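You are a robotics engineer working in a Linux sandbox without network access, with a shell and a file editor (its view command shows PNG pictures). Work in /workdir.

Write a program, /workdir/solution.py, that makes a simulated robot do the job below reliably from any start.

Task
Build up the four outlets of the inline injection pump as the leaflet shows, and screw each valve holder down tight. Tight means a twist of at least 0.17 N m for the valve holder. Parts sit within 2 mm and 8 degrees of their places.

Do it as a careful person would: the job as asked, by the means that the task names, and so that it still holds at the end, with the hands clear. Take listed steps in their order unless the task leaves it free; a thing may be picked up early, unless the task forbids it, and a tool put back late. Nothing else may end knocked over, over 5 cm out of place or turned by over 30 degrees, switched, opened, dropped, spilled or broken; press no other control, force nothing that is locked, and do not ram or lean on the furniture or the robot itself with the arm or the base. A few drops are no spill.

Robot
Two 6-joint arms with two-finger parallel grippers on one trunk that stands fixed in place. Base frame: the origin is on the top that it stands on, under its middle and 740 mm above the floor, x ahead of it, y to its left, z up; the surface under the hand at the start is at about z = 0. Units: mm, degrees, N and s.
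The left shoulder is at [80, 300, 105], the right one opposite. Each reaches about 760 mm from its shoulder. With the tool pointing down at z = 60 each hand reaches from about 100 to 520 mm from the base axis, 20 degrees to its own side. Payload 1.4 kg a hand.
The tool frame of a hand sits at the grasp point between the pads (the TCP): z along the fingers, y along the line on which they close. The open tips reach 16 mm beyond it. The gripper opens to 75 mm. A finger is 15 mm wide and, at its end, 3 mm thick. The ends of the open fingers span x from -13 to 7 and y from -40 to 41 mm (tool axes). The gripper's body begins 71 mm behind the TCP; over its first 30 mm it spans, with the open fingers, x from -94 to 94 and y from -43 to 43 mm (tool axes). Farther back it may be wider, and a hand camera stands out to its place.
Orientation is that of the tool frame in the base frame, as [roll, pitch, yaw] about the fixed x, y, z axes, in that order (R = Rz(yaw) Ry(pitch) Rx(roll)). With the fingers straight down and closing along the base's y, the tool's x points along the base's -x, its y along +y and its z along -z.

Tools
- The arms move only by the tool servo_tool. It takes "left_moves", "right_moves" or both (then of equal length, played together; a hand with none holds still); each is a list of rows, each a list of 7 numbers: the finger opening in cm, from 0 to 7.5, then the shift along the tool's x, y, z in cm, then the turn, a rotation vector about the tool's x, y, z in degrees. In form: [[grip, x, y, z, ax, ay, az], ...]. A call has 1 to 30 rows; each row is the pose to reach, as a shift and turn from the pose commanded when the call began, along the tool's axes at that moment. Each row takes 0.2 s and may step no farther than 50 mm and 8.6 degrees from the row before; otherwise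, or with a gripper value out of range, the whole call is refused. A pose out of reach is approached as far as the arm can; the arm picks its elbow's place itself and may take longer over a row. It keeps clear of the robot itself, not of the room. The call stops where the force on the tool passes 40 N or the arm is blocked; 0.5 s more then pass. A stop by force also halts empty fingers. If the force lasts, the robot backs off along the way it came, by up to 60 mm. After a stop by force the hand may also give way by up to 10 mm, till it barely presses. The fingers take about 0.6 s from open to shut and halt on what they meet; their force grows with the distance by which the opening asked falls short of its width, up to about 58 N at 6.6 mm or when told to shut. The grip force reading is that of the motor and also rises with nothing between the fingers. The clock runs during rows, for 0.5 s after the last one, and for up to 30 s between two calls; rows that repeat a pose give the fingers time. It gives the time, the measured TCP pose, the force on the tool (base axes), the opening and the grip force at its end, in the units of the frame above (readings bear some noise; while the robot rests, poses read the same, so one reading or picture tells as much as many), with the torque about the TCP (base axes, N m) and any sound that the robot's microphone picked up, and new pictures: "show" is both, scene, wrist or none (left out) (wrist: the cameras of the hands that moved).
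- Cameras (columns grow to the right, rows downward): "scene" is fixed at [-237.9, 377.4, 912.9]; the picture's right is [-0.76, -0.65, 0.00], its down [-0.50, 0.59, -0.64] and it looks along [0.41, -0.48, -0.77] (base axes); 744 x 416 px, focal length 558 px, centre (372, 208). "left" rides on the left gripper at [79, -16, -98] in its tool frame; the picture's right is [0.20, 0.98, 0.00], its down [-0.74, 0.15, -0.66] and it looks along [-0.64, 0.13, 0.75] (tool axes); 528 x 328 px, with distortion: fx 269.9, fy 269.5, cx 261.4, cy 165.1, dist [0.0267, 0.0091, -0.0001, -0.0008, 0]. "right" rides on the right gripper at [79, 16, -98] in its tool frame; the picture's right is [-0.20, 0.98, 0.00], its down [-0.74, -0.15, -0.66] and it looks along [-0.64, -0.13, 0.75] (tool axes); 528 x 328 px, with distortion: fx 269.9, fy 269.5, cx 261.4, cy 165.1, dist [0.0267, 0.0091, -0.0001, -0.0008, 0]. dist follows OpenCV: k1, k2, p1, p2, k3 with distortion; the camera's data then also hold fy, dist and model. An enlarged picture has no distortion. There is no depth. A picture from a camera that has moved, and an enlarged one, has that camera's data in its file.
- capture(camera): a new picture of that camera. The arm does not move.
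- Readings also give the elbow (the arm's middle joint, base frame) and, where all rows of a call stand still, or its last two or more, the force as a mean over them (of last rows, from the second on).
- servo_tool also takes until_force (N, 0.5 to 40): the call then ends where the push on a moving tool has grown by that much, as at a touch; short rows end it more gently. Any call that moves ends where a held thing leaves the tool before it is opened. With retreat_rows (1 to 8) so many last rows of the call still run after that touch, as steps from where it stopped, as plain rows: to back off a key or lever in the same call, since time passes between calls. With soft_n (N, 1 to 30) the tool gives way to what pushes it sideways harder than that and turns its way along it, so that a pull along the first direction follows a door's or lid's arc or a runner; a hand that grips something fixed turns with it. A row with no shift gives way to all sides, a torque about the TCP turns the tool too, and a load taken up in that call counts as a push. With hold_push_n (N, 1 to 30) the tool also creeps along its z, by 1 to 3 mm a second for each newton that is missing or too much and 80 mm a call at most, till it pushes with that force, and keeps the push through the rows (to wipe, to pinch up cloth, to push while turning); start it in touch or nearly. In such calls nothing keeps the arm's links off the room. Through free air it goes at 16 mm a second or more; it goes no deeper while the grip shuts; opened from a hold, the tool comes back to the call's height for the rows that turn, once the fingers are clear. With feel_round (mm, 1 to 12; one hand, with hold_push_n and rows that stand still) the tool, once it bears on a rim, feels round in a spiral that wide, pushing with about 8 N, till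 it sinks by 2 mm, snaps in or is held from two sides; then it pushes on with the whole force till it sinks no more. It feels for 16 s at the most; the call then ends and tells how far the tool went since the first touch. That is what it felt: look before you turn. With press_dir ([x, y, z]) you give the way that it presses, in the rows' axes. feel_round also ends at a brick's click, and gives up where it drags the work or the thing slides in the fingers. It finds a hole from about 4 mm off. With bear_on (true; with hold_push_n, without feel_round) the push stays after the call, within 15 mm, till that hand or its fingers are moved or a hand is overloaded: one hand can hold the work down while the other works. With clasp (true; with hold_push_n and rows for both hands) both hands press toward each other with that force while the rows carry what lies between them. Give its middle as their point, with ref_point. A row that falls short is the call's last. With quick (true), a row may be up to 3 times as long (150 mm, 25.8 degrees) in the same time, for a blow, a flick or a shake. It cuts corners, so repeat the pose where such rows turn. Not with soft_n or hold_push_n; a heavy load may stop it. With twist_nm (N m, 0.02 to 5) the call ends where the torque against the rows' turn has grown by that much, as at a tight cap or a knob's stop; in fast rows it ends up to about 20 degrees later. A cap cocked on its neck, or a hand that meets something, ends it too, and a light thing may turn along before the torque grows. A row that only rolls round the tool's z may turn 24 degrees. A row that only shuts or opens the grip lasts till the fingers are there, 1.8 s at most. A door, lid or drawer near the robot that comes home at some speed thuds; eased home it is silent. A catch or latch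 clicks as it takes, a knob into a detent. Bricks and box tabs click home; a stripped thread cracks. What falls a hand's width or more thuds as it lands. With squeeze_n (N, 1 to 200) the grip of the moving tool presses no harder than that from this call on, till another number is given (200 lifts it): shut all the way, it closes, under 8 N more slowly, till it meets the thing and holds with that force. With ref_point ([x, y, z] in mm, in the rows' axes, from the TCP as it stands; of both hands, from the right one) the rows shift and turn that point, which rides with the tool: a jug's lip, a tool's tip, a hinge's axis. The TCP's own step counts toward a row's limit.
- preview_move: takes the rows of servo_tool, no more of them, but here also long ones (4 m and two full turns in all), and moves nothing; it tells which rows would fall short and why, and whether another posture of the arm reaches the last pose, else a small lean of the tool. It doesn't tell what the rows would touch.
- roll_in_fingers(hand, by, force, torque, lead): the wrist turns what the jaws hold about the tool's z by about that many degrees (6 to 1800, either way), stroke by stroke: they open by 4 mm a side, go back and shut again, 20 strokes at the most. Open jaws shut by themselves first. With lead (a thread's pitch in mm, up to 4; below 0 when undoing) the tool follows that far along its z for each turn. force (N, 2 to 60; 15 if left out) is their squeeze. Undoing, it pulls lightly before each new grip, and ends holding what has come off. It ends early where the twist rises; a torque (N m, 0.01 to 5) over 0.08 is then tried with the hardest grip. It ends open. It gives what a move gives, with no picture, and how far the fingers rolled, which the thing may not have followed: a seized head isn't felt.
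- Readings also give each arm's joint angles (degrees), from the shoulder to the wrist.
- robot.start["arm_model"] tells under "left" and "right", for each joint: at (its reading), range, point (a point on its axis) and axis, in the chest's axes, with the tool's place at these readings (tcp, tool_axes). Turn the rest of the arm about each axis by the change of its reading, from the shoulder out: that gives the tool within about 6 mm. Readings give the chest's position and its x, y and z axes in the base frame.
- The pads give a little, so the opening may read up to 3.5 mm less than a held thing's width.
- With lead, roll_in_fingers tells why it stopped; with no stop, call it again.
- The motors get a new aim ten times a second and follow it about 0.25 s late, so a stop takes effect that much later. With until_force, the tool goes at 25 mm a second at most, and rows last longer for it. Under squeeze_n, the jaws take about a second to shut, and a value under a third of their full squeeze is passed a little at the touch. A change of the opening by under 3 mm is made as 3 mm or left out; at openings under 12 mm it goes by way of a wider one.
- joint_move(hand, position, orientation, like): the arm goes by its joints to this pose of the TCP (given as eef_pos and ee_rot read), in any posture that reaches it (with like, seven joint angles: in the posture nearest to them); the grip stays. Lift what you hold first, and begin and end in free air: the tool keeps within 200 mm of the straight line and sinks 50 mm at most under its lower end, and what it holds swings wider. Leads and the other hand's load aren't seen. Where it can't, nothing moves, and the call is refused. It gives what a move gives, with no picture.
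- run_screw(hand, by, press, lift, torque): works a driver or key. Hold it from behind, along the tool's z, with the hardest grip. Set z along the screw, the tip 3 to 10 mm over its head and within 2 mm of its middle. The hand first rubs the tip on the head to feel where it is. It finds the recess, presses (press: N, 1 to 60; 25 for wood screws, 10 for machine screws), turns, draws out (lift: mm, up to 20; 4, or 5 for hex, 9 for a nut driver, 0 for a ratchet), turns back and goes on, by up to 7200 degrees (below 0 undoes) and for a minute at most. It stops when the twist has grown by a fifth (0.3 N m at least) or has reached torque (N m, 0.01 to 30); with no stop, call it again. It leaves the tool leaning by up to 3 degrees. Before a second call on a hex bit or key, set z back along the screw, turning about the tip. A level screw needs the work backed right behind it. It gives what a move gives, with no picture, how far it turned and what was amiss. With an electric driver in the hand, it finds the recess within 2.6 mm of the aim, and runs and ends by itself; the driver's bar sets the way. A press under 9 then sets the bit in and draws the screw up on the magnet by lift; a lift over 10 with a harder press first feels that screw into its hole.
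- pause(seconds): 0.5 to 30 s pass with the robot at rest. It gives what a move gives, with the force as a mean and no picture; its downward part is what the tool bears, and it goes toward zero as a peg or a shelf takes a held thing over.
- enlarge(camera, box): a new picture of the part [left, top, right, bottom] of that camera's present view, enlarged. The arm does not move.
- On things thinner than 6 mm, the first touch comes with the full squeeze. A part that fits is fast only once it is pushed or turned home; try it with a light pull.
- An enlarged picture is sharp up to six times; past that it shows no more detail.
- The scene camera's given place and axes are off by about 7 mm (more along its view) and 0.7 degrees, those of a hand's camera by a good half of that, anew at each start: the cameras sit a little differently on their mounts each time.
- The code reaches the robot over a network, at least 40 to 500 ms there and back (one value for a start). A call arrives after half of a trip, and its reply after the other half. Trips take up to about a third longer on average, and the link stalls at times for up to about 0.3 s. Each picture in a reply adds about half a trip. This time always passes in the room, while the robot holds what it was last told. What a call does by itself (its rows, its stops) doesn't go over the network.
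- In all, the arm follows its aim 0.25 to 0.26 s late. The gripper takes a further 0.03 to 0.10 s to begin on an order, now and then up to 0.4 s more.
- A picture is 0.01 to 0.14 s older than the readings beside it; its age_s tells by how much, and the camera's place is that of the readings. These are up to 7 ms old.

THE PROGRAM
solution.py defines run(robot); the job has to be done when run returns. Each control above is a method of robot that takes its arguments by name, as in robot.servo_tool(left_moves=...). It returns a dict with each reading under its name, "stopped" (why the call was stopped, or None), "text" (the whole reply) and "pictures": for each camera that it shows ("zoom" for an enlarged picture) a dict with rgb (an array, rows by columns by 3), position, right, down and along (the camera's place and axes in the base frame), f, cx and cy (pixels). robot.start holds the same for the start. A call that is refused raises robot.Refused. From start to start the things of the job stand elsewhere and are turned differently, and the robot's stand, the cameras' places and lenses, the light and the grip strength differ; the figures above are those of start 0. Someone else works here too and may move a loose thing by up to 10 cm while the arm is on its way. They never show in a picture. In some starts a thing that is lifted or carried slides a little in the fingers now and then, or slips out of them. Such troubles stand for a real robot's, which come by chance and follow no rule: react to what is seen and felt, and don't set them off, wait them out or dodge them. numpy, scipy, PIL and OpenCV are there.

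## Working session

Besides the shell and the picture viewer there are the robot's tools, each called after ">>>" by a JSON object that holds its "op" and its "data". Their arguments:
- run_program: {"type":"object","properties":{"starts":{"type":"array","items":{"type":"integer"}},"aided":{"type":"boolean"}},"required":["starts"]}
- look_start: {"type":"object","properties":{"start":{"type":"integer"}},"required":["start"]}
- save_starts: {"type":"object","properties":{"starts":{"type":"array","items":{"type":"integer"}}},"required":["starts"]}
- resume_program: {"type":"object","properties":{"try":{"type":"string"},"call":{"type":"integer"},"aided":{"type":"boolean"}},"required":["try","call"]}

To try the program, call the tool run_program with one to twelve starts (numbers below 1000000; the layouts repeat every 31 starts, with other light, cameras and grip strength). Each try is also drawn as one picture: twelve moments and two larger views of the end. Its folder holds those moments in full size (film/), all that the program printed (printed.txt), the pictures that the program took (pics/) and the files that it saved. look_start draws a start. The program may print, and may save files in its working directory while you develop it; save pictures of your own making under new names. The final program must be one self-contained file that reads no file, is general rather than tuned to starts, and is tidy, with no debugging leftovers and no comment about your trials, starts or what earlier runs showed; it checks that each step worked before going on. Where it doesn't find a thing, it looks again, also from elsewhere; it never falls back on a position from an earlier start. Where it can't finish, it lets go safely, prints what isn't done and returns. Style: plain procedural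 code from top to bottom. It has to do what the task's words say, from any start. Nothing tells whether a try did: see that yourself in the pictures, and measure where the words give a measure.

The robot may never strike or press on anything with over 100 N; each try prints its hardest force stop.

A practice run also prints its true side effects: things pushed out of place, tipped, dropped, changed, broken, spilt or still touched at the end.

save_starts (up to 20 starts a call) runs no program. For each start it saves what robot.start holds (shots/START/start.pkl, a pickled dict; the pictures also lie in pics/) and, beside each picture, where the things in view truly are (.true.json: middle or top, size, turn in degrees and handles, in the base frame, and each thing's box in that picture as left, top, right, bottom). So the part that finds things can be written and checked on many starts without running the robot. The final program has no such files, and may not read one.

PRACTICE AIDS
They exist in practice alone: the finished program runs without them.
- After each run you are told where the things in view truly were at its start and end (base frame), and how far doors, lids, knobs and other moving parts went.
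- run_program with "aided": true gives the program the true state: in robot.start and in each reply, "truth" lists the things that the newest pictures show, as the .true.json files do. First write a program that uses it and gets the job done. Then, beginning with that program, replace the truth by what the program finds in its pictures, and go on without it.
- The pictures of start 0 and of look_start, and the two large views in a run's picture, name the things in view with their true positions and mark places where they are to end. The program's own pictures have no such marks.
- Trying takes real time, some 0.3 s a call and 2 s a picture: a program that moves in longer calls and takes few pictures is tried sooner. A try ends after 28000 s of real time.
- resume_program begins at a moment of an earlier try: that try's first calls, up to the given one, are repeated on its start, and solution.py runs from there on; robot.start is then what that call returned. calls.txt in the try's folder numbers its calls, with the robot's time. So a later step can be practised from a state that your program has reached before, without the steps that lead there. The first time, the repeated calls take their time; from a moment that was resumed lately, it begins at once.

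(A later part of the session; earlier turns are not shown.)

```bash
cd /workdir && cat src/h_plan.py src/e_moves.py
```

```text
# ---------------------------------------------------------------- planning grips
# A hold is the tool's pose in the frame of the part between the fingers. The fingers close along the part's y and may
# be tilted about that line: for reach, or to take up a part that lies.

TILTS = [0] + [s * tilt for tilt in (4, 8, 12, 16, 20, 25, 30, 36, 42, 48, 55, 63, 72, 85, 100, 115, 130, 150)
               for s in (1, -1)]
NO_WAY = (np.inf, None)


def cheapest(options):
    return min(options, key=lambda option: option[0], default=NO_WAY)


def ranked(options):
    return sorted((option for option in options if option[0] < np.inf), key=lambda option: option[0])


def hold_of(k, tilt, share=1.0, roll=0, waist=None):
    """The hold at a tilt, with a share of the full bite, at the part's waist or at another height. Tilted fingers take
    a washer near their lower corner."""
    aside = np.clip(-tilt / 4, -3, 3) if k.form is WASHER else 0
    return pose((0, 0, waist or k.waist), (0, -tilt, 0)) @ FLIP @ pose((aside - 0.4, 0, share * k.bite - TIP), (0, 0, roll))


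def styles(k):
    """The ways to lay the fingers on a kind of part, the plainest first: tilt, roll, and the height and width there.

    From the side, a valve is taken by its flange. Any part can be taken by its ends, and a holder by its neck.
    """
    by_side = [(tilt, 0, *((2.2, 22) if k.form is VALVE and abs(tilt) > 30 else (k.waist, k.width))) for tilt in TILTS]
    by_ends = [(90, roll, k.height / 2, k.height) for roll in (90, -90)]
    return by_side + by_ends + [(tilt, 0, 43.5, 12) for tilt in TILTS[:21] if k.form is HOLDER]


def cost_of(T, rises, points, solids):
    """How awkward the tool's pose and the rises above it are; infinite if out of reach or without room. A part is
    never held just as planned, so more is asked before it is taken than after."""
    if T[2, 2] > -0.4 or abs(wrap(bearing(T[:3, 3]) - yaw_of(T) + 180)) > 135:
        return np.inf
    if distances(apply(shifted(T, rises[0]), points[::3]), solids).min() < 0:
        return np.inf
    q, room, spare = None, 2.5, 10
    for height in rises:
        q = joints_for(shifted(T, height), q, 1.0 if S.held else 3.0)
        if q is None:
            return np.inf
        room, spare = min(room, clearance(q, points, solids, 0.8)), min(spare, np.abs(q - S.arm.limits).min())
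        if room < (0.25 if S.held else 0.55):
            return np.inf
    return 10 / room ** 2 + 10 / spare ** 2 + (q[5] / 100) ** 2


def out_of_sight(k, P, T):
    """The share of a part at pose P that the pump hides from the camera as the tool comes down to pose T."""
    top = apply(P, k.form.corners[::7] + (0, 0, 0.5))
    return np.mean([hidden(top, apply(shifted(T, height), S.camera[:3, 3]), things()[:1]) for height in (0, 50)])


def opening_for(k, width):
    return width + (11 if k.form is HOLDER else 8)


def permitted(T, opening):
    """Whether the robot lets the tool come down to pose T and a little beyond, if that folds the arm tightly."""
    q = within_reach(pose(3 * unit(foot_of(S.arm) - T[:3, 3]) - (0, 0, 3)) @ T)
    return q[2] < 125 or allowed([S.q, within_reach(shifted(T, 130)), q], opening)


def grips(k, P, solids, most_tilt=180):
    """The ways to take a part at pose P, the straightest first: cost, turn of the part's frame, hold and width."""
    lean = lean_of(P)
    turns = [flat(0, 0, 0, yaw + np.degrees(np.arctan2(P[2, 1], P[2, 0])) * (lean >= 30)) for yaw in range(0, 360, 10)]
    if k.reversible and lean > 60:
        turns += [pose((0, 0, k.height)) @ FLIP @ turn for turn in turns]
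    turns = [turn for turn in turns if abs((P @ turn)[2, 1]) < 0.55]
    for tilt, roll, waist, width in styles(k):
        by_flats = k.form is HOLDER and lean < 30 and width == k.width
        points = np.vstack([hand_points(opening_for(k, width)), hand_points(width - 2)[:48]])
        for share in (1.0, 0.6, 0.25) if abs(tilt) <= most_tilt else ():
            hold = hold_of(k, tilt, share, roll, waist)
            options = ranked((cost_of(P @ turn @ hold, (1, 15, 36)[:2 + (k.form is BARREL)], points, solids)
                              + 30 * (P @ turn)[2, 1] ** 2 + 20 * out_of_sight(k, P, P @ turn @ hold), turn)
                             for turn in turns[::6 if by_flats else 1])
            cost, turn = next((option for option in options[:6]
                               if permitted(P @ option[1] @ hold, opening_for(k, width))), NO_WAY)
            if cost < np.inf:
                yield cost + (abs(tilt) + abs(roll)) / 3 + 8 * (1 - share), turn, hold, width
                break


def lowest_finger(hold):
    points = apply(hold, hand_points(22))
    return points[norm(points[:, :2], axis=1) < 32, 2].min()


def release_height(k, hold):
    return max(k.release, 0.4 - lowest_finger(hold))


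def swing(i, hold, solids):
    """The longest row of yaws, falling, through which the hand can turn a holder in bore i."""
    points, rows = hand_points(33), [[]]
    for yaw in bearing(bore(i)[:3, 3]) - yaw_of(S.pump.pose) + np.arange(130, -131, -10):
        if cost_of(bore(i, 0, yaw) @ hold, (-6, 3), points, solids) < np.inf:
            rows[-1].append(yaw)
        else:
            rows.append([])
    return max(rows, key=len)


def into_bore(k, hold, i, solids):
    """The cost and the best yaw for setting a part that is held so into bore i."""
    release, points = release_height(k, hold), hand_points(k.width + 8)
    if release > k.gates[-1] - (0.5 if S.held else 1.5):
        return NO_WAY
    if k.form is HOLDER:
        yaws = swing(i, hold, solids)
        likings = [(yaw, max(0, 120 - yaw + yaws[-1]) / 10) for yaw in yaws[:-6]]
    else:
        likings = [(yaw, (wrap(yaw - 90) / 60) ** 2) for yaw in range(0, 360, 10)]
    return cheapest((cost_of(bore(i, 0, yaw) @ hold, (release + 1.2, k.gates[0] + 7), points, solids) + liking, yaw)
                    for yaw, liking in likings)


def places_aside(k, hold, leans, solids):
    """The poses on the bare table at which a part that is held so can be set down at one of the leans."""
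    points, spots = hand_points(32), free_spots(8)
    for lean in np.copysign(leans, hold[0, 2]):
        for place in spots:
            poses = [pose(place) @ resting(k, lean, heading) for heading in range(0, 360, 15)]
            for _, P in ranked((cost_of(P @ hold, (1.5, 25), points, solids), P) for P in poses):
                if not over_clutter(apply(P @ hold, points)) and permitted(P @ hold, 32):
                    yield P


def place_to_stand(k, hold, solids):
    return next(places_aside(k, hold, (0, k.slack / 2, k.slack), solids), None)


def place_to_lie(k, hold, solids):
    """The place to lay the part down from which it is best taken up so as to stand it."""
    places = itertools.islice(places_aside(k, hold, k.rests[1:2], solids), 30)
    options = ranked((cost, P, next_hold) for P in places
                     for cost, _, next_hold, _ in itertools.islice(grips(k, P, solids, 50 + k.slack), 3))
    return next((P for _, P, next_hold in options if place_to_stand(k, next_hold, solids) is not None), None)


def grips_on(part, solids):
    """The ways to take the part where it is. One that seems to have sunk into its top is taken to rest on it."""
    corners = apply(pose_of(part), part.kind.form.corners)
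    sunk = (floor_under(corners) - corners[:, 2]).max()
    return grips(part.kind, shifted(pose_of(part), sunk * (0 < sunk < 4)), solids)


def grip_for_bore(part, i):
    """How to grip the part so that it goes into bore i, or None."""
    solids, best = obstacles(part), NO_WAY
    for cost, *grip in grips_on(part, solids):
        tilt = lean_of(grip[1] @ FLIP)
        if best[0] < 5 + tilt / 3 or tilt > 60 or grip[2] < part.kind.width:
            break
        cost += into_bore(part.kind, grip[1], i, solids)[0]
        best = cheapest([best, (cost, grip)])
    return best[1]


def grip_to_set_aside(part):
    """How to grip the part so that it can be set down to be gripped anew, or None."""
    solids = obstacles(part)
    options = ranked(grips_on(part, solids))[:6]
    for place_for, (_, *grip) in itertools.product((place_to_stand, place_to_lie), options):
        if place_for(part.kind, grip[1], solids) is not None:
            return grip
    return None


# ---------------------------------------------------------------- moves

def reading():
    T = pose(S.reply[S.arm.hand + '_eef_pos'])
    T[:3, :3] = Rotation.from_euler('xyz', S.reply[S.arm.hand + '_ee_rot'], degrees=True).as_matrix()
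    return T


def note(reply):
    """Take in a reply. The joint angles are made finer by the reading of the tool's pose."""
    S.reply, hand = reply, S.arm.hand
    q = np.array(reply[hand + '_joint angles'])[JOINTS]
    fine = solve(chain, reading(), q, np.array([q - 3, q + 3]))
    S.q, S.width = q if fine is None else fine, reply[hand + '_width']


def tool():
    return tool_at(S.q)


def fingertips():
    return apply(tool(), (0, 0, TIP))


def between(waypoints, mm, degrees):
    """Joint angles along the waypoints, in steps no longer than given."""
    steps = []
    for a, b in zip(waypoints, waypoints[1:]):
        poses = [chain(q)[0] for q in np.linspace(a, b, 5)]
        size = [untwist(inv(A) @ B) for A, B in zip(poses, poses[1:])]
        n = int(4 * max(max(norm(d[:3]) / mm, norm(d[3:]) / degrees) for d in size)) + 1
        steps += list(np.linspace(a, b, n + 1)[1:])
    return steps


def rows_for(steps, opening):
    """The robot's rows for the steps. A turn that passes 180 degrees is carried on."""
    origin, rows = inv(chain(S.aim)[0]), [np.zeros(7)]
    for q in steps:
        d = untwist(origin @ chain(q)[0])
        turn = min((d[3:], d[3:] - 360 * unit(d[3:])), key=lambda turn: norm(turn - rows[-1][4:]))
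        rows.append(np.r_[opening / 10, d[:3] / 10, turn])
    return {S.arm.hand + '_moves': np.array(rows[1:]).tolist()}


def play(steps, opening=None, **options):
    """Run through the joint angles, a row each. A part that gets lost is a trouble, and so is a stop not asked for.

    Rows count from the joints' last aim. Noting that as nearer to where they are makes up for some of their lag.
    """
    S.opening = opening or S.opening
    steps = between([S.aim] + list(steps), 45, 8.2)
    for k in range(0, len(steps), 30):
        asked = {key: value for key, value in options.items() if key != 'show' or k + 30 >= len(steps)}
        note(S.robot.servo_tool(**rows_for(steps[k:k + 30], S.opening), **asked))
        S.aim = S.q if S.reply['stopped'] else steps[k:k + 30][-1]
        if S.held and S.width < S.opening + 2:
            name, S.held, S.in_vain, point = S.held.kind.name, None, [], fingertips()
            floor = floor_under(point[None])[0]
            S.last_seen = np.r_[point[:2], floor + 5] if point[2] < floor + 50 else None
            raise RuntimeError(f'a {name} has slipped out of the fingers')
        if S.reply['stopped'] and 'twist_nm' in options:
            return
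        if S.reply['stopped'] or 'would meet' in S.reply['text']:
            S.barred.append(S.q)
            S.knocked = bool(S.reply['stopped'])
            raise RuntimeError('the arm has been stopped on its way')
    S.aim = S.q + 0.75 * np.clip(S.aim - S.q, -0.7, 0.7)


def allowed(way, opening=None):
    """Whether the robot would go the whole way without coming too near itself."""
    steps = between(way, 60, 20)
    rows = rows_for(steps[::-1 - len(steps) // 30][::-1], S.width if S.held else opening or S.opening)
    return 'short' not in S.robot.preview_move(**rows)['text']


def clamp(width, **options):
    play([S.aim] * 3, width - 7, squeeze_n=SQUEEZE, **options)


def let_go(opening, **options):
    S.held = None
    play([S.aim] * 3, opening, squeeze_n=200, **options)


def straight(goal, mm=8.0):
    """Joint angles along the straight line to the goal, as far as the arm reaches."""
    steps, start = [S.q], tool()
    d = untwist(inv(start) @ goal)
    for share in np.linspace(0, 1, int(max(norm(d[:3]) / mm, norm(d[3:]) / 5)) + 2)[1:]:
        q = joints_for(start @ twist(d * share), steps[-1], 0.0)
        if q is None:
            break
        steps.append(q)
    return steps[1:] or steps


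def rise(height):
    play(straight(shifted(tool(), height)))


def creep(goal, **options):
    steps = straight(goal, 1.5)
    play(steps + steps[-1:], **options)


def stir(goal, **options):
    """Circle about the goal, ever wider and then ever closer."""
    radii = np.interp(range(25), (0, 9, 15, 24), (0.5, 3, 3, 0))
    play([straight(pose(apply(flat(0, 0, 0, 60 * n), (r, 0, 0))) @ goal)[-1] for n, r in enumerate(radii)], **options)


def rocking(q):
    """Joint angles that rock about q ever less. That frees the joints of most of the lag that friction has left."""
    return [q + share * np.array([0.5, 0.4, -0.8, 0.6, 0.8, 0.8]) for share in (1, -0.8, 0.6, -0.4, 0.2, 0)]


def settle(goal, slack=0.8):
    """Go to the goal, and again, ever less strictly, till friction leaves the fingertips within the slack of it."""
    q = joints_for(goal, S.q, 0.0)
    need(q is not None, 'a place is out of reach')
    for n in range(5):
        play(straight(goal, 6)[:-1] + rocking(q))
        off = norm(fingertips() - apply(goal, (0, 0, TIP)))
        if off < slack * (1 + n / 3) or n and off > 4.5:
            break


# ---------------------------------------------------------------- keeping clear

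def pose_of(part):
    return part.anchor.pose @ part.place


def things(spare=None):
    """The pump, the board and the parts whose places are known, as (pose, shape)."""
    return [(a.pose, a.form) for a in (S.pump, S.board)] + [
        (pose_of(p), p.kind.form) for p in S.parts if p.anchor and p is not spare]


def furniture():
    return [(pose(foot_of(S.arm)), ARM_FOOT), (pose(foot_of(S.other)), IDLE_ARM), (flat(0, 0), MAST)]


def obstacles(spare=None):
    """All that the hand keeps clear of. Behind the work, where the leaflets lean, it does not go at all."""
    back = max(apply(S.board.pose, BOARD.corners)[:, 0].max(), S.pump.pose[0, 3] + 90, S.back)
    return things(spare) + furniture() + [(flat(0, 0), TABLE), (flat(back, 0), LEAFLETS)]


def unseen():
    """The space over the table in which the parts that are still missing may stand."""
    return [(flat(0, 0, 45), TABLE)] if missing() else []


def hand_points(width):
    """Points over the hand, in the tool frame."""
    points = []
    for z in (TIP, 13, 7, 0, -9, -20, -31, -43, -56, -66):
        back = np.interp(-z, (-TIP, 4, 28, 43, 56), (-5.6, -21, -42, -64, -95))
        for y in (width / 2, width / 2 + np.interp(-z, (-TIP, 5, 66), (3, 6.6, 30))):
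            points += [(x, s * y, z) for x in np.linspace(back, 6.5, 4 + int(-back / 12)) for s in (1, -1)]
    points += [(x, y, z) for x in np.linspace(-95, 8, 6) for y in (-43, -15, 15, 43) for z in (-68, -92)]
    points += [np.add(p, (-43, 0, 0)) for z in (-120, -155, -190) for p in polygon(32, z, 6)]
    points += [S.camera[:3, 3] + (3, 0, -12) + s * 18 * axis for axis in np.eye(3) for s in (1, -1)]
    return np.array(points, float)


def clearance(q, points, solids, least):
    """The hand's room at q, as a multiple of what it should have: least at the fingertips, more behind them."""
    T, joints = true_chain(q)[:2]
    p, upper = apply(S.fix @ T, points), joints[2] - joints[1]
    along = np.clip((p - joints[1]) @ upper / (upper @ upper), 0, 1)
    own = min(norm(p - joints[1] - np.outer(along, upper), axis=1).min() - 36, distances(p, furniture()[:1]).min())
    forearm = distances(np.linspace(joints[2], joints[4], 12), solids).min() - 32
    room = distances(p, solids) / (least + 0.07 * np.clip(12 - points[:, 2], 0, 80))
    return min(room.min(), own / 20, forearm / 10, *(norm(q - barred) / 15 for barred in S.barred))


def route(start, goal, width):
    """The lowest free way between two postures, or None: up, across and down, if need be swung out from the mast."""
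    points, solids, best = hand_points(width), obstacles(), (0.3, None)
    if S.held:
        points = np.vstack([points, apply(inv(S.hold), S.held.kind.form.corners[::3])])
    ends = [tool_at(q) for q in (start, goal)]

    @functools.cache
    def raised(height):
        return [q if T[2, 3] >= height else within_reach(shifted(T, height - T[2, 3]), q)
                for q, T in zip((start, goal), ends)]

    for swung, height in itertools.product((180, 60, 30), (0, 45, 60, 80, 100, 130, 160, 185, 205, 225, 245, 265)):
        tops = raised(height)
        if swung < 180 and max(abs(q[0]) for q in tops) < swung:
            continue
        across = [tops[0], *(np.r_[np.clip(q[0], -swung, swung), q[1:]] for q in tops), tops[1]]
        upright = [q for q in between([start, tops[0]], 14, 8) + between([tops[1], goal], 14, 8)
                   if min(norm(tool_at(q)[:3, 3] - T[:3, 3]) for T in ends) > 12]
        rooms = itertools.chain((clearance(q, points, solids + unseen(), 9) for q in between(across, 14, 8)),
                                (2 * clearance(q, points, solids, 1.5) for q in upright))
        room = np.inf
        for other in rooms:
            room = min(room, other)
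            if room <= best[0]:
                break
        else:
            best = (room + 0.05, [start, *across, goal])
        if room >= 1:
            break
    return best[1]


def follow(way, opening=None, **options):
    corners = [q for k, q in enumerate(way) if k == 0 or norm(q - way[k - 1]) > 1e-6]
    steps = sum((between([a, b], 30, 7) + [b] for a, b in zip(corners, corners[1:])), [])
    closing = [S.aim] * 3 if opening and opening < S.width - 10 else []
    play(closing + steps + rocking(way[-1]), opening, **options)


def travel(goal, opening=None, **options):
    """Go to a pose of the tool, leaned as its reach asks, by the lowest free way."""
    S.fix = np.eye(4)
    q = within_reach(goal)
    way = norm((tool_at(q) - goal)[:3, 3]) < 20 and route(S.q, q, opening or S.width)
    if not (way and allowed(way, opening)):
        S.barred.append(q)
        raise RuntimeError('there is no free way')
    follow(way, opening, **options)
```

```bash
cd /workdir && cat src/i_handle.py
```

```text
# ---------------------------------------------------------------- taking and setting down

def put(part, T):
    """Note the part's pose. On the board it goes with the board."""
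    u, v, _ = apply(inv(S.board.pose), middle_of(part.kind, T))
    part.anchor, part.bore = S.board if abs(u) < 100 and abs(v) < 95 else S.table, None
    part.place, S.back = inv(part.anchor.pose) @ T, max(S.back, T[0, 3] + 30)


def lose(part, how):
    """Give up what is known of the part's place, so that it is looked for anew."""
    S.last_seen, S.in_vain, part.anchor, part.bore = middle_of(part.kind, pose_of(part)), [], None, None
    raise RuntimeError(f'a {part.kind.name} {how}')


def watch(part, first=False, shift=np.eye(4)):
    """Look at a part that is about to be taken, and note just where it is. On the table it is its own landmark."""
    k, T, on_table = part.kind, shift @ pose_of(part), part.anchor is S.table
    if on_table and not first:
        pics = pictures(middle_of(k, T), 2.6)
    else:
        pics = look(part.anchor, middle_of(k, T), 2.6, first)
    if first:
        T = pose((apply(align(pics[1], [(T, k.form)], things(part), 3), middle_of(k, T)) - middle_of(k, T)) * (1, 1, 0)) @ T
    found = refit(pics, part, T, (1.5, 1.5, 0.7 if on_table else 0.05, 0.2, 0.2, 4), (2.5, 2, 1.5, 1, 0.6, 0.4))
    part.place = inv(part.anchor.pose) @ found.pose
    return found.score > 0.33 or found.count < 20


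def take(part, turn, hold, width):
    """Line the open fingers up with the part by eye, close them and lift it."""
    k = part.kind
    over = max(apply(pose_of(part), k.form.corners)[:, 2].max() + 10, 70) - apply(pose_of(part) @ turn @ hold, (0, 0, TIP))[2]
    travel(shifted(pose_of(part) @ turn @ hold, over), opening_for(k, width), show='wrist')
    there = watch(part, first=True)
    if there:
        play(straight(shifted(pose_of(part) @ turn @ hold, 5)))
    for leeway in (1, 1.2, 1.4, 1.6, 1.8):
        if there:
            settle(pose_of(part) @ turn @ hold)
            there = watch(part)
        error = untwist(inv(pose_of(part) @ turn @ hold) @ tool())
        if norm(error[:2]) < leeway and abs(error[2]) < leeway * k.bite / 4.5:
            break
    if not there:
        lose(part, 'is not where it was')
    need(norm(error[:3]) < 3 and -error[2] < k.bite / 2, f'the fingers did not get round a {k.name}')
    clamp(width, show='wrist')
    need(-3.5 < S.width - width < 4, f'the fingers did not close on a {k.name}')
    off_centre = apply(inv(tool()) @ pose_of(part) @ turn @ hold, (0, 0, TIP - k.bite))[1]
    watch(part, shift=pose(-off_centre * tool()[:3, 1]))
    S.hold = inv(pose_of(part) @ turn) @ tool()
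    S.held, part.anchor, part.misses = part, None, 0
    rise(36 if k.form is BARREL else 15)


def carry(goal):
    """Take the held part to the goal: low as far as a free spot on the way, so as not to go high over other parts."""
    S.fix = np.eye(4)
    here, there = tool()[:3, 3], goal[:3, 3]
    detour, place = cheapest((norm((p - here)[:2]) + norm((p - there)[:2]) - norm((there - here)[:2]), p)
                             for p in free_spots(14))
    way = None
    if detour < 200 and floor_under(here[None])[0] > 0:
        turned_with_arm = flat(*place[:2], here[2], bearing(place) - bearing(here)) @ pose(-here) @ tool()
        low = route(S.q, within_reach(turned_with_arm), S.width)
        high = low and route(low[-2], within_reach(goal), S.width)
        way = high and low[:-2] + high
    if way and allowed(way):
        follow(way, show='wrist')
    else:
        travel(goal, show='wrist')


def set_aside():
    """Set the held part down on the bare table, standing if that can be done, and see how it has come to rest."""
    k, solids = S.held.kind, obstacles()
    P = place_to_stand(k, S.hold, solids)
    if P is None:
        P = place_to_lie(k, S.hold, solids)
    need(P is not None, f'there is no place to set a {k.name} down')
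    travel(shifted(P @ S.hold, 15), show='wrist')
    check_hold(look(S.table, middle_of(k, P) + (0, 0, 15), 2.3))
    creep(P @ S.hold)
    let_go(S.width + 10)
    rise(k.height + 10)
    need(examine(middle_of(k, P)), f'a {k.name} that was set down is not there')


# ---------------------------------------------------------------- into the bore

PECKS = [(0, 0), (0, 0)] + [(r * np.cos(a), 0.7 * r * np.sin(a)) for r in (1.1, 2.3)
                            for a in np.radians((0, 180, 60, 240, 120, 300))]


def foot_in_bore(i):
    """Look at the held part over bore i. Gives where its foot is, from the middle of the mouth."""
    check_hold(look(S.pump, apply(tool(), (0, 0, TIP + 4)), 2.4))
    return (inv(bore(i)) @ tool() @ inv(S.hold))[:3, 3]


def lower(i, yaw):
    """Lower the held part into bore i. Where it catches it is drawn back and tried a little to the side."""
    k, part = S.held.kind, S.held
    part.misses += 1
    carry(bore(i, k.gates[0] + 7, yaw) @ S.hold)
    check_hold(look(S.pump, apply(tool(), (0, 0, TIP + 4)), 2.4, learn=True))
    for gate in k.gates:
        for x, y in PECKS:
            aim_at = bore(i, 0, yaw) @ pose((x, y, 0))
            for _ in range(2):
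                settle(shifted(aim_at, gate + 2.5) @ S.hold)
                if norm(foot_in_bore(i)[:2] - apply(inv(bore(i)), aim_at[:3, 3])[:2]) < 0.8:
                    break
            depth = max(gate - 3.5, release_height(k, S.hold))
            creep(shifted(aim_at, depth) @ S.hold, show='wrist')
            foot = foot_in_bore(i)
            if k.form is HOLDER and gate == k.gates[-1] and foot[2] > depth + 1.5:
                stir(shifted(aim_at, depth + 0.8) @ S.hold, show='wrist')
                foot = foot_in_bore(i)
            if foot[2] < depth + 1.5 and (gate > k.gates[-1] or norm(foot[:2]) < 2.1):
                break
            rise(3)
        else:
            raise RuntimeError(f'a {k.name} does not go into bore {i + 1}')
    if depth > release_height(k, S.hold) + 0.5:
        creep(shifted(aim_at, release_height(k, S.hold)) @ S.hold)


def seat(part, i):
    part.anchor, part.bore, part.done, part.place = S.pump, i, False, flat(BORES[i], 0, part.kind.seat)
    S.barred = []


def washer_height(pic, part):
    """How far over its seat the washer is, by where the picture shows copper. Infinite if none shows in the bore."""
    eye, mouth, overlaps = pic.camera[:3, 3], bore(part.bore), []
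    places = apply(mouth, grid((0, 0), (17, 17), 0.5, 0).reshape(-1, 3))
    red = sample(pic.rgb, project(pic, places)[None])[0] @ (1, 0, -1) * (colours(pic, places)[:, 1] > S.beige[1] + 0.25)
    copper = red > 0.55 * np.percentile(red, 97)
    for height in np.arange(0, 15, 1.5):
        points = eye + (places - eye) * (mouth[2, 3] - 7 + height - eye[2]) / (mouth[2, 3] - eye[2])
        face = (abs(norm(points[:, :2] - mouth[:2, 3], axis=1) - 9.3) < 1.85) & ~hidden(points, eye, things(part))
        overlaps.append((np.sum(face & copper) / (np.sum(face | copper) + 1), height))
    overlap, height = max(overlaps)
    return height if overlap > 0.4 else np.inf


def sits(part):
    """Look into the part's bore at a slant. Tells whether it sits there as it should."""
    rim = apply(bore(part.bore), polygon(9, -7, 12))
    for pics in views_of(rim, 1, (150, 180), things()[:1], 4, 19):
        if not locate(pics, S.pump).good:
            return False
        if part.kind.form is WASHER:
            return washer_height(pics[1], part) < part.kind.play
        found = refit(pics, part, pose_of(part), (0.4, 0.4, 2, 1, 1, 0.01), (3, 2, 1, 0.6, 0.4))
        return found.score * plausible(pics[1:], part, found.pose) > 0.45 and found.x[2] < part.kind.play
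    return False


def tap(part, liked):
    """Press a valve or a washer that has caught in the mouth down with the fingertips, one each side of the valve.
    They come at about the liked yaw."""
    i, points, solids, options = part.bore, hand_points(17.5), obstacles(part), []
    for tilt, yaw in itertools.product((0, 4, 8, 12, 16), range(0, 360, 15)):
        hold = hold_of(KINDS[2], tilt)
        touch = bore(i, -lowest_finger(hold), yaw) @ hold
        options.append((cost_of(touch, (2, 18), points, solids) + tilt / 2 + (wrap(yaw - liked, 180) / 15) ** 2, touch))
    cost, touch = cheapest(options)
    if cost < np.inf:
        travel(shifted(touch, 24), 17.5, show='wrist')
        look(S.pump, bore(i)[:3, 3])
        settle(shifted(touch, 18))
        look(S.pump, bore(i)[:3, 3])
        creep(shifted(touch, -1.5))
        rise(25)


def confirm(part):
    """See that a part that has been set into its bore sits there. If it does not, find where it is."""
    k, i, part.done = part.kind, part.bore, True
    if sits(part):
        return
    for yaw in (90, 150) if k.form is VALVE or k.form is WASHER else ():
        tap(part, yaw)
        if sits(part):
            return
    part.anchor = part.bore = None
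    found = examine(bore(i)[:3, 3])
    need(found and found.bore == i, f'a {k.name} does not sit in bore {i + 1}')
    found.done = True


def fit_part(i, yaw):
    """Set the held part into bore i and let go."""
    part, k = S.held, S.held.kind
    lower(i, yaw)
    if k.form is HOLDER:
        return start_thread(i, yaw)
    let_go(k.width + 7)
    seat(part, i)
    rise(k.height - k.waist + 15)
    calibrate()


# ---------------------------------------------------------------- screwing

PITCH = 1.5


def arc(i, hold, start, end):
    """Joint angles that take the hand about bore i from one (height, yaw) of the holder to another."""
    steps = [S.q]
    for z, yaw in np.linspace(start, end, int(abs(end[1] - start[1]) / 7) + 2)[1:]:
        steps.append(joints_for(bore(i, z, yaw) @ hold, steps[-1], 0.0))
        need(steps[-1] is not None, 'a turn is out of reach')
    return steps[1:]


def turn_holder(i, hold, z, angle, **options):
    """Turn the gripped holder clockwise by the angle, following its thread. Gives its height and yaw after that."""
    start = yaw_of(inv(bore(i)) @ tool() @ inv(hold))
    play(arc(i, hold, (z, start), (z - PITCH * angle / 360, start - angle)), **options)
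    end = start - angle + wrap(yaw_of(inv(bore(i)) @ tool() @ inv(hold)) - start + angle)
    return z - PITCH * (start - end) / 360, end


def start_thread(i, yaw):
    """Give the held holder, which bears on its thread, a first turn before letting go."""
    part, last = S.held, min(swing(i, S.hold, obstacles()) + [yaw - 10])
    z, end = turn_holder(i, S.hold, part.kind.release, min(120, yaw - last), twist_nm=0.3)
    let_go(33)
    seat(part, i)
    part.place = flat(BORES[i], 0, z + 0.5, end)


def watch_holder(part, learn=False):
    """Look at a holder in its bore. Gives its height and the yaw of its flats."""
    pics = look(S.pump, middle_of(part.kind, pose_of(part)), 2.3, learn)
    found = max((refit(pics, part, pose_of(part) @ flat(0, 0, 0, yaw), (0.2, 0.2, 1, 0.2, 0.2, 6), (2, 1.5, 1, 0.6, 0.4))
                 for yaw in (0, 20, 40)), key=lambda found: found.score)
    if found.score < 0.35:
        lose(part, 'is not in its bore')
    seen = inv(S.pump.pose) @ found.pose
    part.place = flat(BORES[part.bore], 0, seen[2, 3], yaw_of(seen))
    return seen[2, 3], yaw_of(seen)


def twist_felt():
    return S.reply[S.arm.hand + '_moment'][2]


def screw(part):
    """Screw a holder down stroke by stroke, and then in small steps till its twist is well over what is asked."""
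    i, k, solids = part.bore, part.kind, obstacles(part)
    holds = [hold_of(k, tilt) for tilt in (0, 4, 8, 12, 16, 20, 25)]
    _, hold, yaws = cheapest((n - min(len(yaws), 19), hold, yaws)
                             for n, hold in enumerate(holds) for yaws in [swing(i, hold, solids)])
    need(len(yaws) > 8, f'the hand cannot turn a holder in bore {i + 1}')
    z, flats = part.place[2, 3], yaw_of(part.place)
    now = inv(bore(i, z)) @ tool() @ inv(hold)
    if norm(apply(now, (0, 0, k.waist)) - (0, 0, k.waist)) > 8 or S.width < 30:
        travel(bore(i, z + 32, yaws[0] - (yaws[0] - flats) % 60) @ hold, 33, show='wrist')
        z, flats = watch_holder(part)
        now = flat(0, 0, 0, yaws[0] - (yaws[0] - flats) % 60)
    play(straight(bore(i, z, yaw_of(now)) @ hold))
    for stroke in range(40):
        start = yaws[0] + 2 - (yaws[0] + 2 - flats) % 60
        now = yaws[0] - 130 + wrap(yaw_of(inv(bore(i)) @ tool() @ inv(hold)) - yaws[0] + 130)
        back, wary = arc(i, hold, (z, now), (z, start)), stroke % 5 == 0 or stroke == 1
        play(back + rocking(back[-1]), show='wrist' if wary else 'none')
        if wary:
            z, flats = watch_holder(part, learn=True)
            start += wrap(flats - start, 60)
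            settle(bore(i, z, start) @ hold, 1.5)
        clamp(k.width)
        idle = twist_felt()
        z, flats = turn_holder(i, hold, z, min(180, start - yaws[-1]), twist_nm=0.3)
        while S.reply['stopped'] or twist_felt() - idle > 0.12:
            flats = flats + 360 * round((start - 90 - flats) / 360)
            part.done = z < k.seat + 1.5 and twist_felt() - idle > 0.34
            if part.done or flats < yaws[-1] or S.width > k.width + 1:
                break
            z, flats = turn_holder(i, hold, z, 5)
        let_go(33)
        part.place = flat(BORES[i], 0, z, flats)
        if part.done:
            rise(35)
            return calibrate()
    raise RuntimeError(f'the valve holder in bore {i + 1} does not get tight')
```

```bash
cd /workdir && cat src/j_search.py src/m_main.py
```

```text
# ---------------------------------------------------------------- searching for parts

ANY_LEAN = (20, 40, 60, 75, 100, 120, 140, 160)


def lowest(k, T):
    return apply(T, k.form.corners)[:, 2].min()


def resting(k, lean, heading):
    """The pose of a part that leans so, with its middle over the origin and its lowest point at height 0."""
    T = flat(0, 0, 0, heading) @ pose(turn=(0, lean, 0)) @ pose((0, 0, -k.height / 2))
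    return shifted(T, -lowest(k, T))


def floor_under(points):
    """The height of the top that lies under each point."""
    heights = np.zeros(len(points))
    for anchor in (S.pump, S.board):
        p = apply(inv(anchor.pose), points)
        for planes in anchor.form.solids:
            walls, top = planes[np.abs(planes[:, 2]) < 0.1], planes[planes[:, 2].argmax()]
            inside = (p @ walls[:, :3].T + walls[:, 3]).max(1) < 0
            heights = np.maximum(heights, inside * (anchor.pose[2, 3] - top[3]))
    return heights


@functools.cache
def view_from(n, angle):
    """What shows of the n-th kind of part to an eye in its x-z plane, at an angle to its axis."""
    form = KINDS[n].form
    eye = form.middle + apply(pose(turn=(0, angle, 0)), (0, 0, 190))
    points, ways = outline(form.edges, 1.0, eye)
    shown = ~hidden(points, eye, [(np.eye(4), form)])
    return points[shown], ways[shown]


def matches(pic, part, point):
    """Poses near the point at which the part's outline matches the picture, with their scores: for each top there
    and each lean, the best few."""
    k, cell, found = part.kind, 0.8, []
    n, size = [other is k for other in KINDS].index(True), int(k.form.radius * 1.5 / cell)
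    shifts, eye = grid((0, 0), (22, 22), cell, 0), pic.camera[:3, 3]
    floor = floor_under((point + shifts).reshape(-1, 3)).reshape(shifts.shape[:2])
    for z, lean in itertools.product(np.unique(floor), k.rests + ANY_LEAN[:4 if k.reversible else 8]):
        poses = [pose((*point[:2], z)) @ resting(k, lean, heading)
                 for heading in range(0, 360, 360 if lean % 180 == 0 else 10 if 30 < lean < 150 else 30)]
        middle, scores = middle_of(k, poses[0]), []
        field = edge_field([pic], grid(middle, np.full(2, (len(floor) // 2 + size) * cell), cell, middle[2]), cell)
        for T in poses:
            x, y, up = apply(inv(T), eye) - k.form.middle
            points, ways = view_from(n, round(np.degrees(np.arctan2(np.hypot(x, y), up)) / 5) * 5)
            a, b = (apply(T @ flat(0, 0, 0, np.degrees(np.arctan2(y, x))), p) - eye for p in (points, points + 0.1 * ways))
            a, b = (eye + p * (middle[2] - eye[2]) / p[:, 2:] for p in (a, b))
            scores.append(match(field, (a - middle) / cell, b - a, size) / len(a))
        scores = np.array(scores) * cv2.dilate((floor == z).astype('u1'), np.ones((17, 17))) * (floor <= z)
        for _ in range(6 if lean in k.rests else 1):
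            m, i, j = np.unravel_index(scores.argmax(), scores.shape)
            found.append((scores[m, i, j], pose(shifts[i, j]) @ poses[m]))
            scores[:, norm(shifts - shifts[i, j], axis=2) < 5] = 0
    return found


def likeness(im, k, sheen=0.45):
    """From 0 to 1 for each pixel: how much it has the colour of that kind of part, which may shine so much brighter."""
    off = im - S.beige - k.colour
    off[..., 0] /= np.where(off[..., 0] > 0, sheen, 0.45)
    return np.exp(-0.5 * ((off / (1, 0.17, 0.09)) ** 2).sum(-1)).astype('f4')


def core(k, T):
    """Points inside a part at pose T."""
    return apply(T, k.form.middle + np.vstack([(k.form.corners - k.form.middle) * (0.8, 0.8, s) for s in (0.85, 0.4)]))


def plausible(pics, part, T):
    """From 0 to 1: whether there is room for the part at pose T, and a picture shows its colour, or glare, there."""
    points, best = core(part.kind, T), 0
    holes = [bore(i)[:2, 3] for i in range(4)] + [apply(S.board.pose, (KINDS[0].home[0], v, 0))[:2] for v in COLUMNS]
    in_hole = norm(holes - middle_of(part.kind, T)[:2], axis=1).min() < 2.5
    if not in_hole and np.mean(distances(points, things(part)[1:] + [(flat(0, 0), TABLE)]) < -1) > 0.15:
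        return 0.0
    for pic in pics:
        seen = colours(pic, points[shows(pic, points, things(part)) > 0])
        glare = seen[:, 0] > S.beige[0] + 0.2
        best = max(best, np.maximum(likeness(seen, part.kind, 0.8), 0.3 * glare).sum() / (len(seen) + 5))
    return min(1.0, best / 0.35)


def lined_up(pics, part, T):
    """Copies of the pictures with their cameras turned, as far as they are in doubt, so that they show the part at
    pose T. Also the level shift of the part that would do the same on the whole."""
    middle, copies, shifts = middle_of(part.kind, T), [], []
    doubts = np.minimum([pic.doubt + distances(middle[None], things()[:2], 200)[0] / 100 for pic in pics], 2.6)
    for pic, doubt in zip(pics, doubts):
        motion = align(pic, [(T, part.kind.form)], things(part), doubt)
        copies.append(SimpleNamespace(**{**vars(pic), 'camera': inv(motion) @ pic.camera}))
        shifts.append(apply(motion, middle) - middle)
    return copies, pose(np.average(shifts, 0, doubts ** -2) * (1, 1, 0))


def judge(pics, part, T):
    """How well the part at pose T matches the pictures, each of which may be a little off, in outline and colour."""
    singly = [refit([pic], part, T, (1, 1, 1, 0.3, 0.3, 2), (1.2, 0.8, 0.6, 0.4)) for pic in pics]
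    edges = sum(found.score * found.count for found in singly) / (sum(found.count for found in singly) + 20)
    return edges * plausible(pics, part, T)


def propped(part, T):
    """Whether the part at pose T has something to rest on at both sides of its middle."""
    form = part.kind.form
    skin = apply(T, form.middle + np.vstack([(form.corners - form.middle) * (1, 1, s) for s in (1, 0.6, 0.2)]))
    touching = skin[distances(skin, things(part) + [(flat(0, 0), TABLE)]) < 1.3] - middle_of(part.kind, T)
    along = touching[:, :2] @ unit(T[:2, 2])
    return (along < 0).any() and (along > 0).any()


def fit_loose(pics, part, T):
    """Fit a part from pose T on. If it does not rest on a flat top there, its lean is free and it counts for less."""
    k, leaning = part.kind, min(abs(lean_of(T) - rest) for rest in part.kind.rests) > 1
    sigma = (3, 3, 3, 10, 10, 10) if leaning else (3, 3, 0.3, 0.2, 0.2, 10)
    pics, shift = lined_up(pics, part, T)
    starts = [T @ flat(0, 0, 0, spin) for spin in ((0, 15, 30, 45) if k.form is HOLDER else (0,))]
    found = max((refit(pics, part, shifted(P, lowest(k, T) - lowest(k, P)), sigma, (2.5, 2, 1.5, 1.5, 1, 1, 0.7))
                 for P in starts), key=lambda found: found.score)
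    found.score = judge(pics, part, found.pose) - leaning * (0.06 if propped(part, shift @ found.pose) else 0.15)
    found.pose = shift @ found.pose
    return found


def identify(pics, part, point):
    """The best fit of the part to near pictures of the place about the point."""
    k = part.kind
    starts = [bore(i, z) for i in range(4) if kind_due(i) is k for z in k.gates + (k.seat,)]
    starts += [S.board.pose @ flat(k.home[0], v, k.home[1]) for v in COLUMNS if k.home]
    starts = [T for T in starts if norm(T[:2, 3] - point[:2]) < 22]
    for pic in pics:
        poses = [T for _, T in ranked((-score * plausible([pic], part, T), T) for score, T in matches(pic, part, point))]
        starts += poses[:4] + [T for T in poses[4:] if min(abs(lean_of(T) - rest) for rest in k.rests) < 1][:2]
    return max((fit_loose(pics, part, T) for T in starts), key=lambda found: found.score)


def kind_due(i):
    """The kind of part that goes into bore i next."""
    return (KINDS + [None])[sum(p.bore == i for p in S.parts)]


def examine(point):
    """Look closely, from two sides, whether a missing part is near the point. If so, note it and give it."""
    views = views_of(point + grid((0, 0), (12, 12), 12, 4).reshape(-1, 3), 2, (165, 200, 260), things() + furniture(), 2.6)
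    if not views:
        return None
    pics = [view[1] for view in register(views, point)]
    part, found = max(((part, identify(pics, part, point)) for part in {p.kind.name: p for p in missing()}.values()),
                      key=lambda entry: entry[1].score)
    if found.score < 0.38:
        return None
    k = part.kind
    put(part, found.pose)
    for i in range(4):
        x, y, z = (inv(bore(i, k.seat)) @ found.pose)[:3, 3]
        if kind_due(i) is k and np.hypot(x, y) < 3 and -5 < z < (13 if k.form is WASHER else k.play):
            seat(part, i)
            part.place = flat(BORES[i], 0, k.seat + z * (k.form is HOLDER), yaw_of(inv(bore(i)) @ found.pose))
    return part


def missing():
    return [p for p in S.parts if not p.anchor and p is not S.held]


def silhouettes(pic, parts):
    """A mask of the picture, a little wider than the parts (pose, shape) that stand out from their tops."""
    mask = np.zeros(pic.rgb.shape[:2], 'u1')
    for T, form in parts:
        corners = apply(T, form.middle + 1.15 * (form.corners - form.middle))
        if in_view(pic, corners[0], -60) and corners[:, 2].max() > floor_under(T[None, :3, 3])[0]:
            cv2.fillConvexPoly(mask, cv2.convexHull(project(pic, corners).astype('i4')), 1)
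    return mask


def likelihood(pics, k, places):
    """For each place, how much the pictures show something new there that has the colour of that kind of part."""
    total, count = 0, 0.2
    for pic in pics:
        new = likeness(pic.im, k) * pic.changed * (1 - silhouettes(pic, things()[2:]))
        weight = shows(pic, places, things() + furniture())
        total += weight * sample(cv2.GaussianBlur(new, (0, 0), 5), project(pic, places).reshape(2, -1, 2)).ravel()
        count += weight
    return total / count


def search(pics, searched=()):
    """Examine the likeliest places for the missing parts, apart from those that pictures already searched show well."""
    cells = CELLS[(norm(CELLS - foot_of(S.arm), axis=2) < 560) & (CELLS[..., 0] > -40)]
    cells = cells[distances(cells + (0, 0, 4), furniture()) > 10]
    cells[:, 2] = floor_under(cells)
    for k in KINDS:
        places, in_vain = np.vstack([cells + (0, 0, z) for z in (min(k.height, 8), min(k.height + 8, 26))]), 0
        open_to_doubt = np.ones(len(places))
        for pic in searched if any(p.kind is k and p.place is not None for p in missing()) else ():
            open_to_doubt *= (1 - shows(pic, places, things() + furniture())) ** 3
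        while in_vain < 5 and any(p.kind is k for p in missing()):
            for point in S.in_vain:
                open_to_doubt[norm(places[:, :2] - point[:2], axis=1) < 20] = 0
            heat = likelihood(pics, k, places) * open_to_doubt
            if heat.max() < 0.05:
                break
            point = places[heat.argmax()]
            if not examine(point):
                S.in_vain.append(point)
                in_vain += 1


def look_again():
    """New pictures from the postures of the survey. Marked in them is what has changed, and where parts stood then."""
    pics = []
    for before in S.before:
        way = route(S.q, before.q, 75)
        if way and allowed(way, 75):
            follow(way, 75, show='wrist')
            pics += register([pictures()], before.camera[:3, 3])[0]
            pics[-1].changed = changes(pics[-1], before) | silhouettes(pics[-1], S.at_first)
    return pics


def take_stock(point):
    """After a trouble at the point: see whether the loose parts are in their places, and find those that are not."""
    pics = look_again()
    for part in [p for p in S.parts if p.anchor and p.bore is None]:
        T = pose_of(part)
        clear = [pic for pic in pics if shows(pic, apply(T, [(0, 0, part.kind.height)]), things(part))[0] > 0.3]
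        if clear and max(judge([pic], part, T) for pic in lined_up(clear, part, T)[0]) < 0.35:
            part.anchor = None
            examine(middle_of(part.kind, T))
    search(pics)
    for centre in (point, *apply(S.pump.pose, [(0, 90, 0), (0, -90, 0)]), S.board.pose[:3, 3]):
        if missing():
            area = grid(centre, (140, 140), 20, 0).reshape(-1, 3)
            views = views_of(area + np.outer(floor_under(area) + 5, (0, 0, 1)), 3, (220, 300), things()[:2] + furniture())
            search([view[0] for view in register(views, centre)], pics)


# ---------------------------------------------------------------- the job

def take_one(k, i):
    """Take the nearest part of a kind that can be gripped for bore i, or else one that can be gripped at all."""
    S.fix, free = np.eye(4), [p for p in S.parts if p.kind is k and p.anchor and p.bore is None]
    need(free, f'no {k.name} is to be found')
    free.sort(key=lambda p: (p.tries // 2, norm(pose_of(p)[:3, 3] - foot_of(S.arm))))
    for direct, part in itertools.product((True, False), free):
        grip = grip_for_bore(part, i) if direct else grip_to_set_aside(part)
        if grip:
            part.tries += 1
            return take(part, *grip)
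    S.barred = []
    lose(part, 'lies where the fingers cannot get at it')


def advance():
    """Do the next piece of the job: all four of a kind before the next kind, the far bore first. False when done."""
    for p in S.parts:
        if p.bore is not None and not p.done:
            (screw if p.kind.form is HOLDER else confirm)(p)
            return True
    stage, _, i = min((sum(p.bore == i for p in S.parts), -norm(bore(i)[:2, 3] - S.board.pose[:2, 3]), i)
                      for i in range(4))
    if stage == len(KINDS):
        return False
    k = KINDS[stage]
    if not S.held:
        for spring in [p for p in S.parts if p.bore == i and p.kind.form is SPRING]:
            confirm(spring)
        take_one(k, i)
    cost, yaw = into_bore(k, S.hold, i, obstacles())
    if cost < np.inf and S.held.kind is k and S.held.misses < 2:
        fit_part(i, yaw)
    else:
        tries = S.held.tries
        set_aside()
        need(tries < 6, f'a {k.name} is hard to get into bore {i + 1}')
    return True


def recover(point):
    """After a trouble at the point: draw the hand out and up, and see anew where things are."""
    if not S.held and S.opening < 75:
        let_go(S.width + 8)
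    rise(max(15, floor_under(point[None])[0] + (55 if S.held else 30) - fingertips()[2]))
    if S.moved:
        anchor, S.moved = S.moved, None
        find_again(anchor)
    if S.last_seen is not None and missing():
        place, S.last_seen = S.last_seen, None
        examine(place)
    if not S.held and (missing() or S.knocked):
        S.knocked = False
        take_stock(point)


def build():
    """Work on till the job is done or too much has gone wrong."""
    trouble_at, troubles = None, 0
    for _ in range(160):
        try:
            if trouble_at is not None:
                recover(trouble_at)
                trouble_at = None
            if not advance():
                return
        except Exception as trouble:
            print(f'Trouble: {trouble}.')
            trouble_at, troubles = fingertips(), troubles + 1
            need(troubles < 20, 'too much has gone wrong')


def withdraw():
    """Set down what is held, and take the hand clear of the work."""
    if S.held:
        set_aside()
    travel(pose(foot_of(S.arm) + (210, 0, 215)) @ FLIP, 75)


def run(robot):
    begin(robot)
    for steps in ((survey, build), (withdraw,)):
        try:
            for step in steps:
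                step()
        except Exception as trouble:
            print(f'Stopped: {trouble}.')
    for i in range(4):
        lacking = [k.name for k in KINDS[sum(p.bore == i for p in S.parts):]]
        if lacking:
            print(f'Not done: outlet {i + 1} lacks its {", ".join(lacking)}.')
        elif not all(p.done for p in S.parts if p.bore == i):
            print(f'Not done: the valve holder of outlet {i + 1} is not tight.')
```

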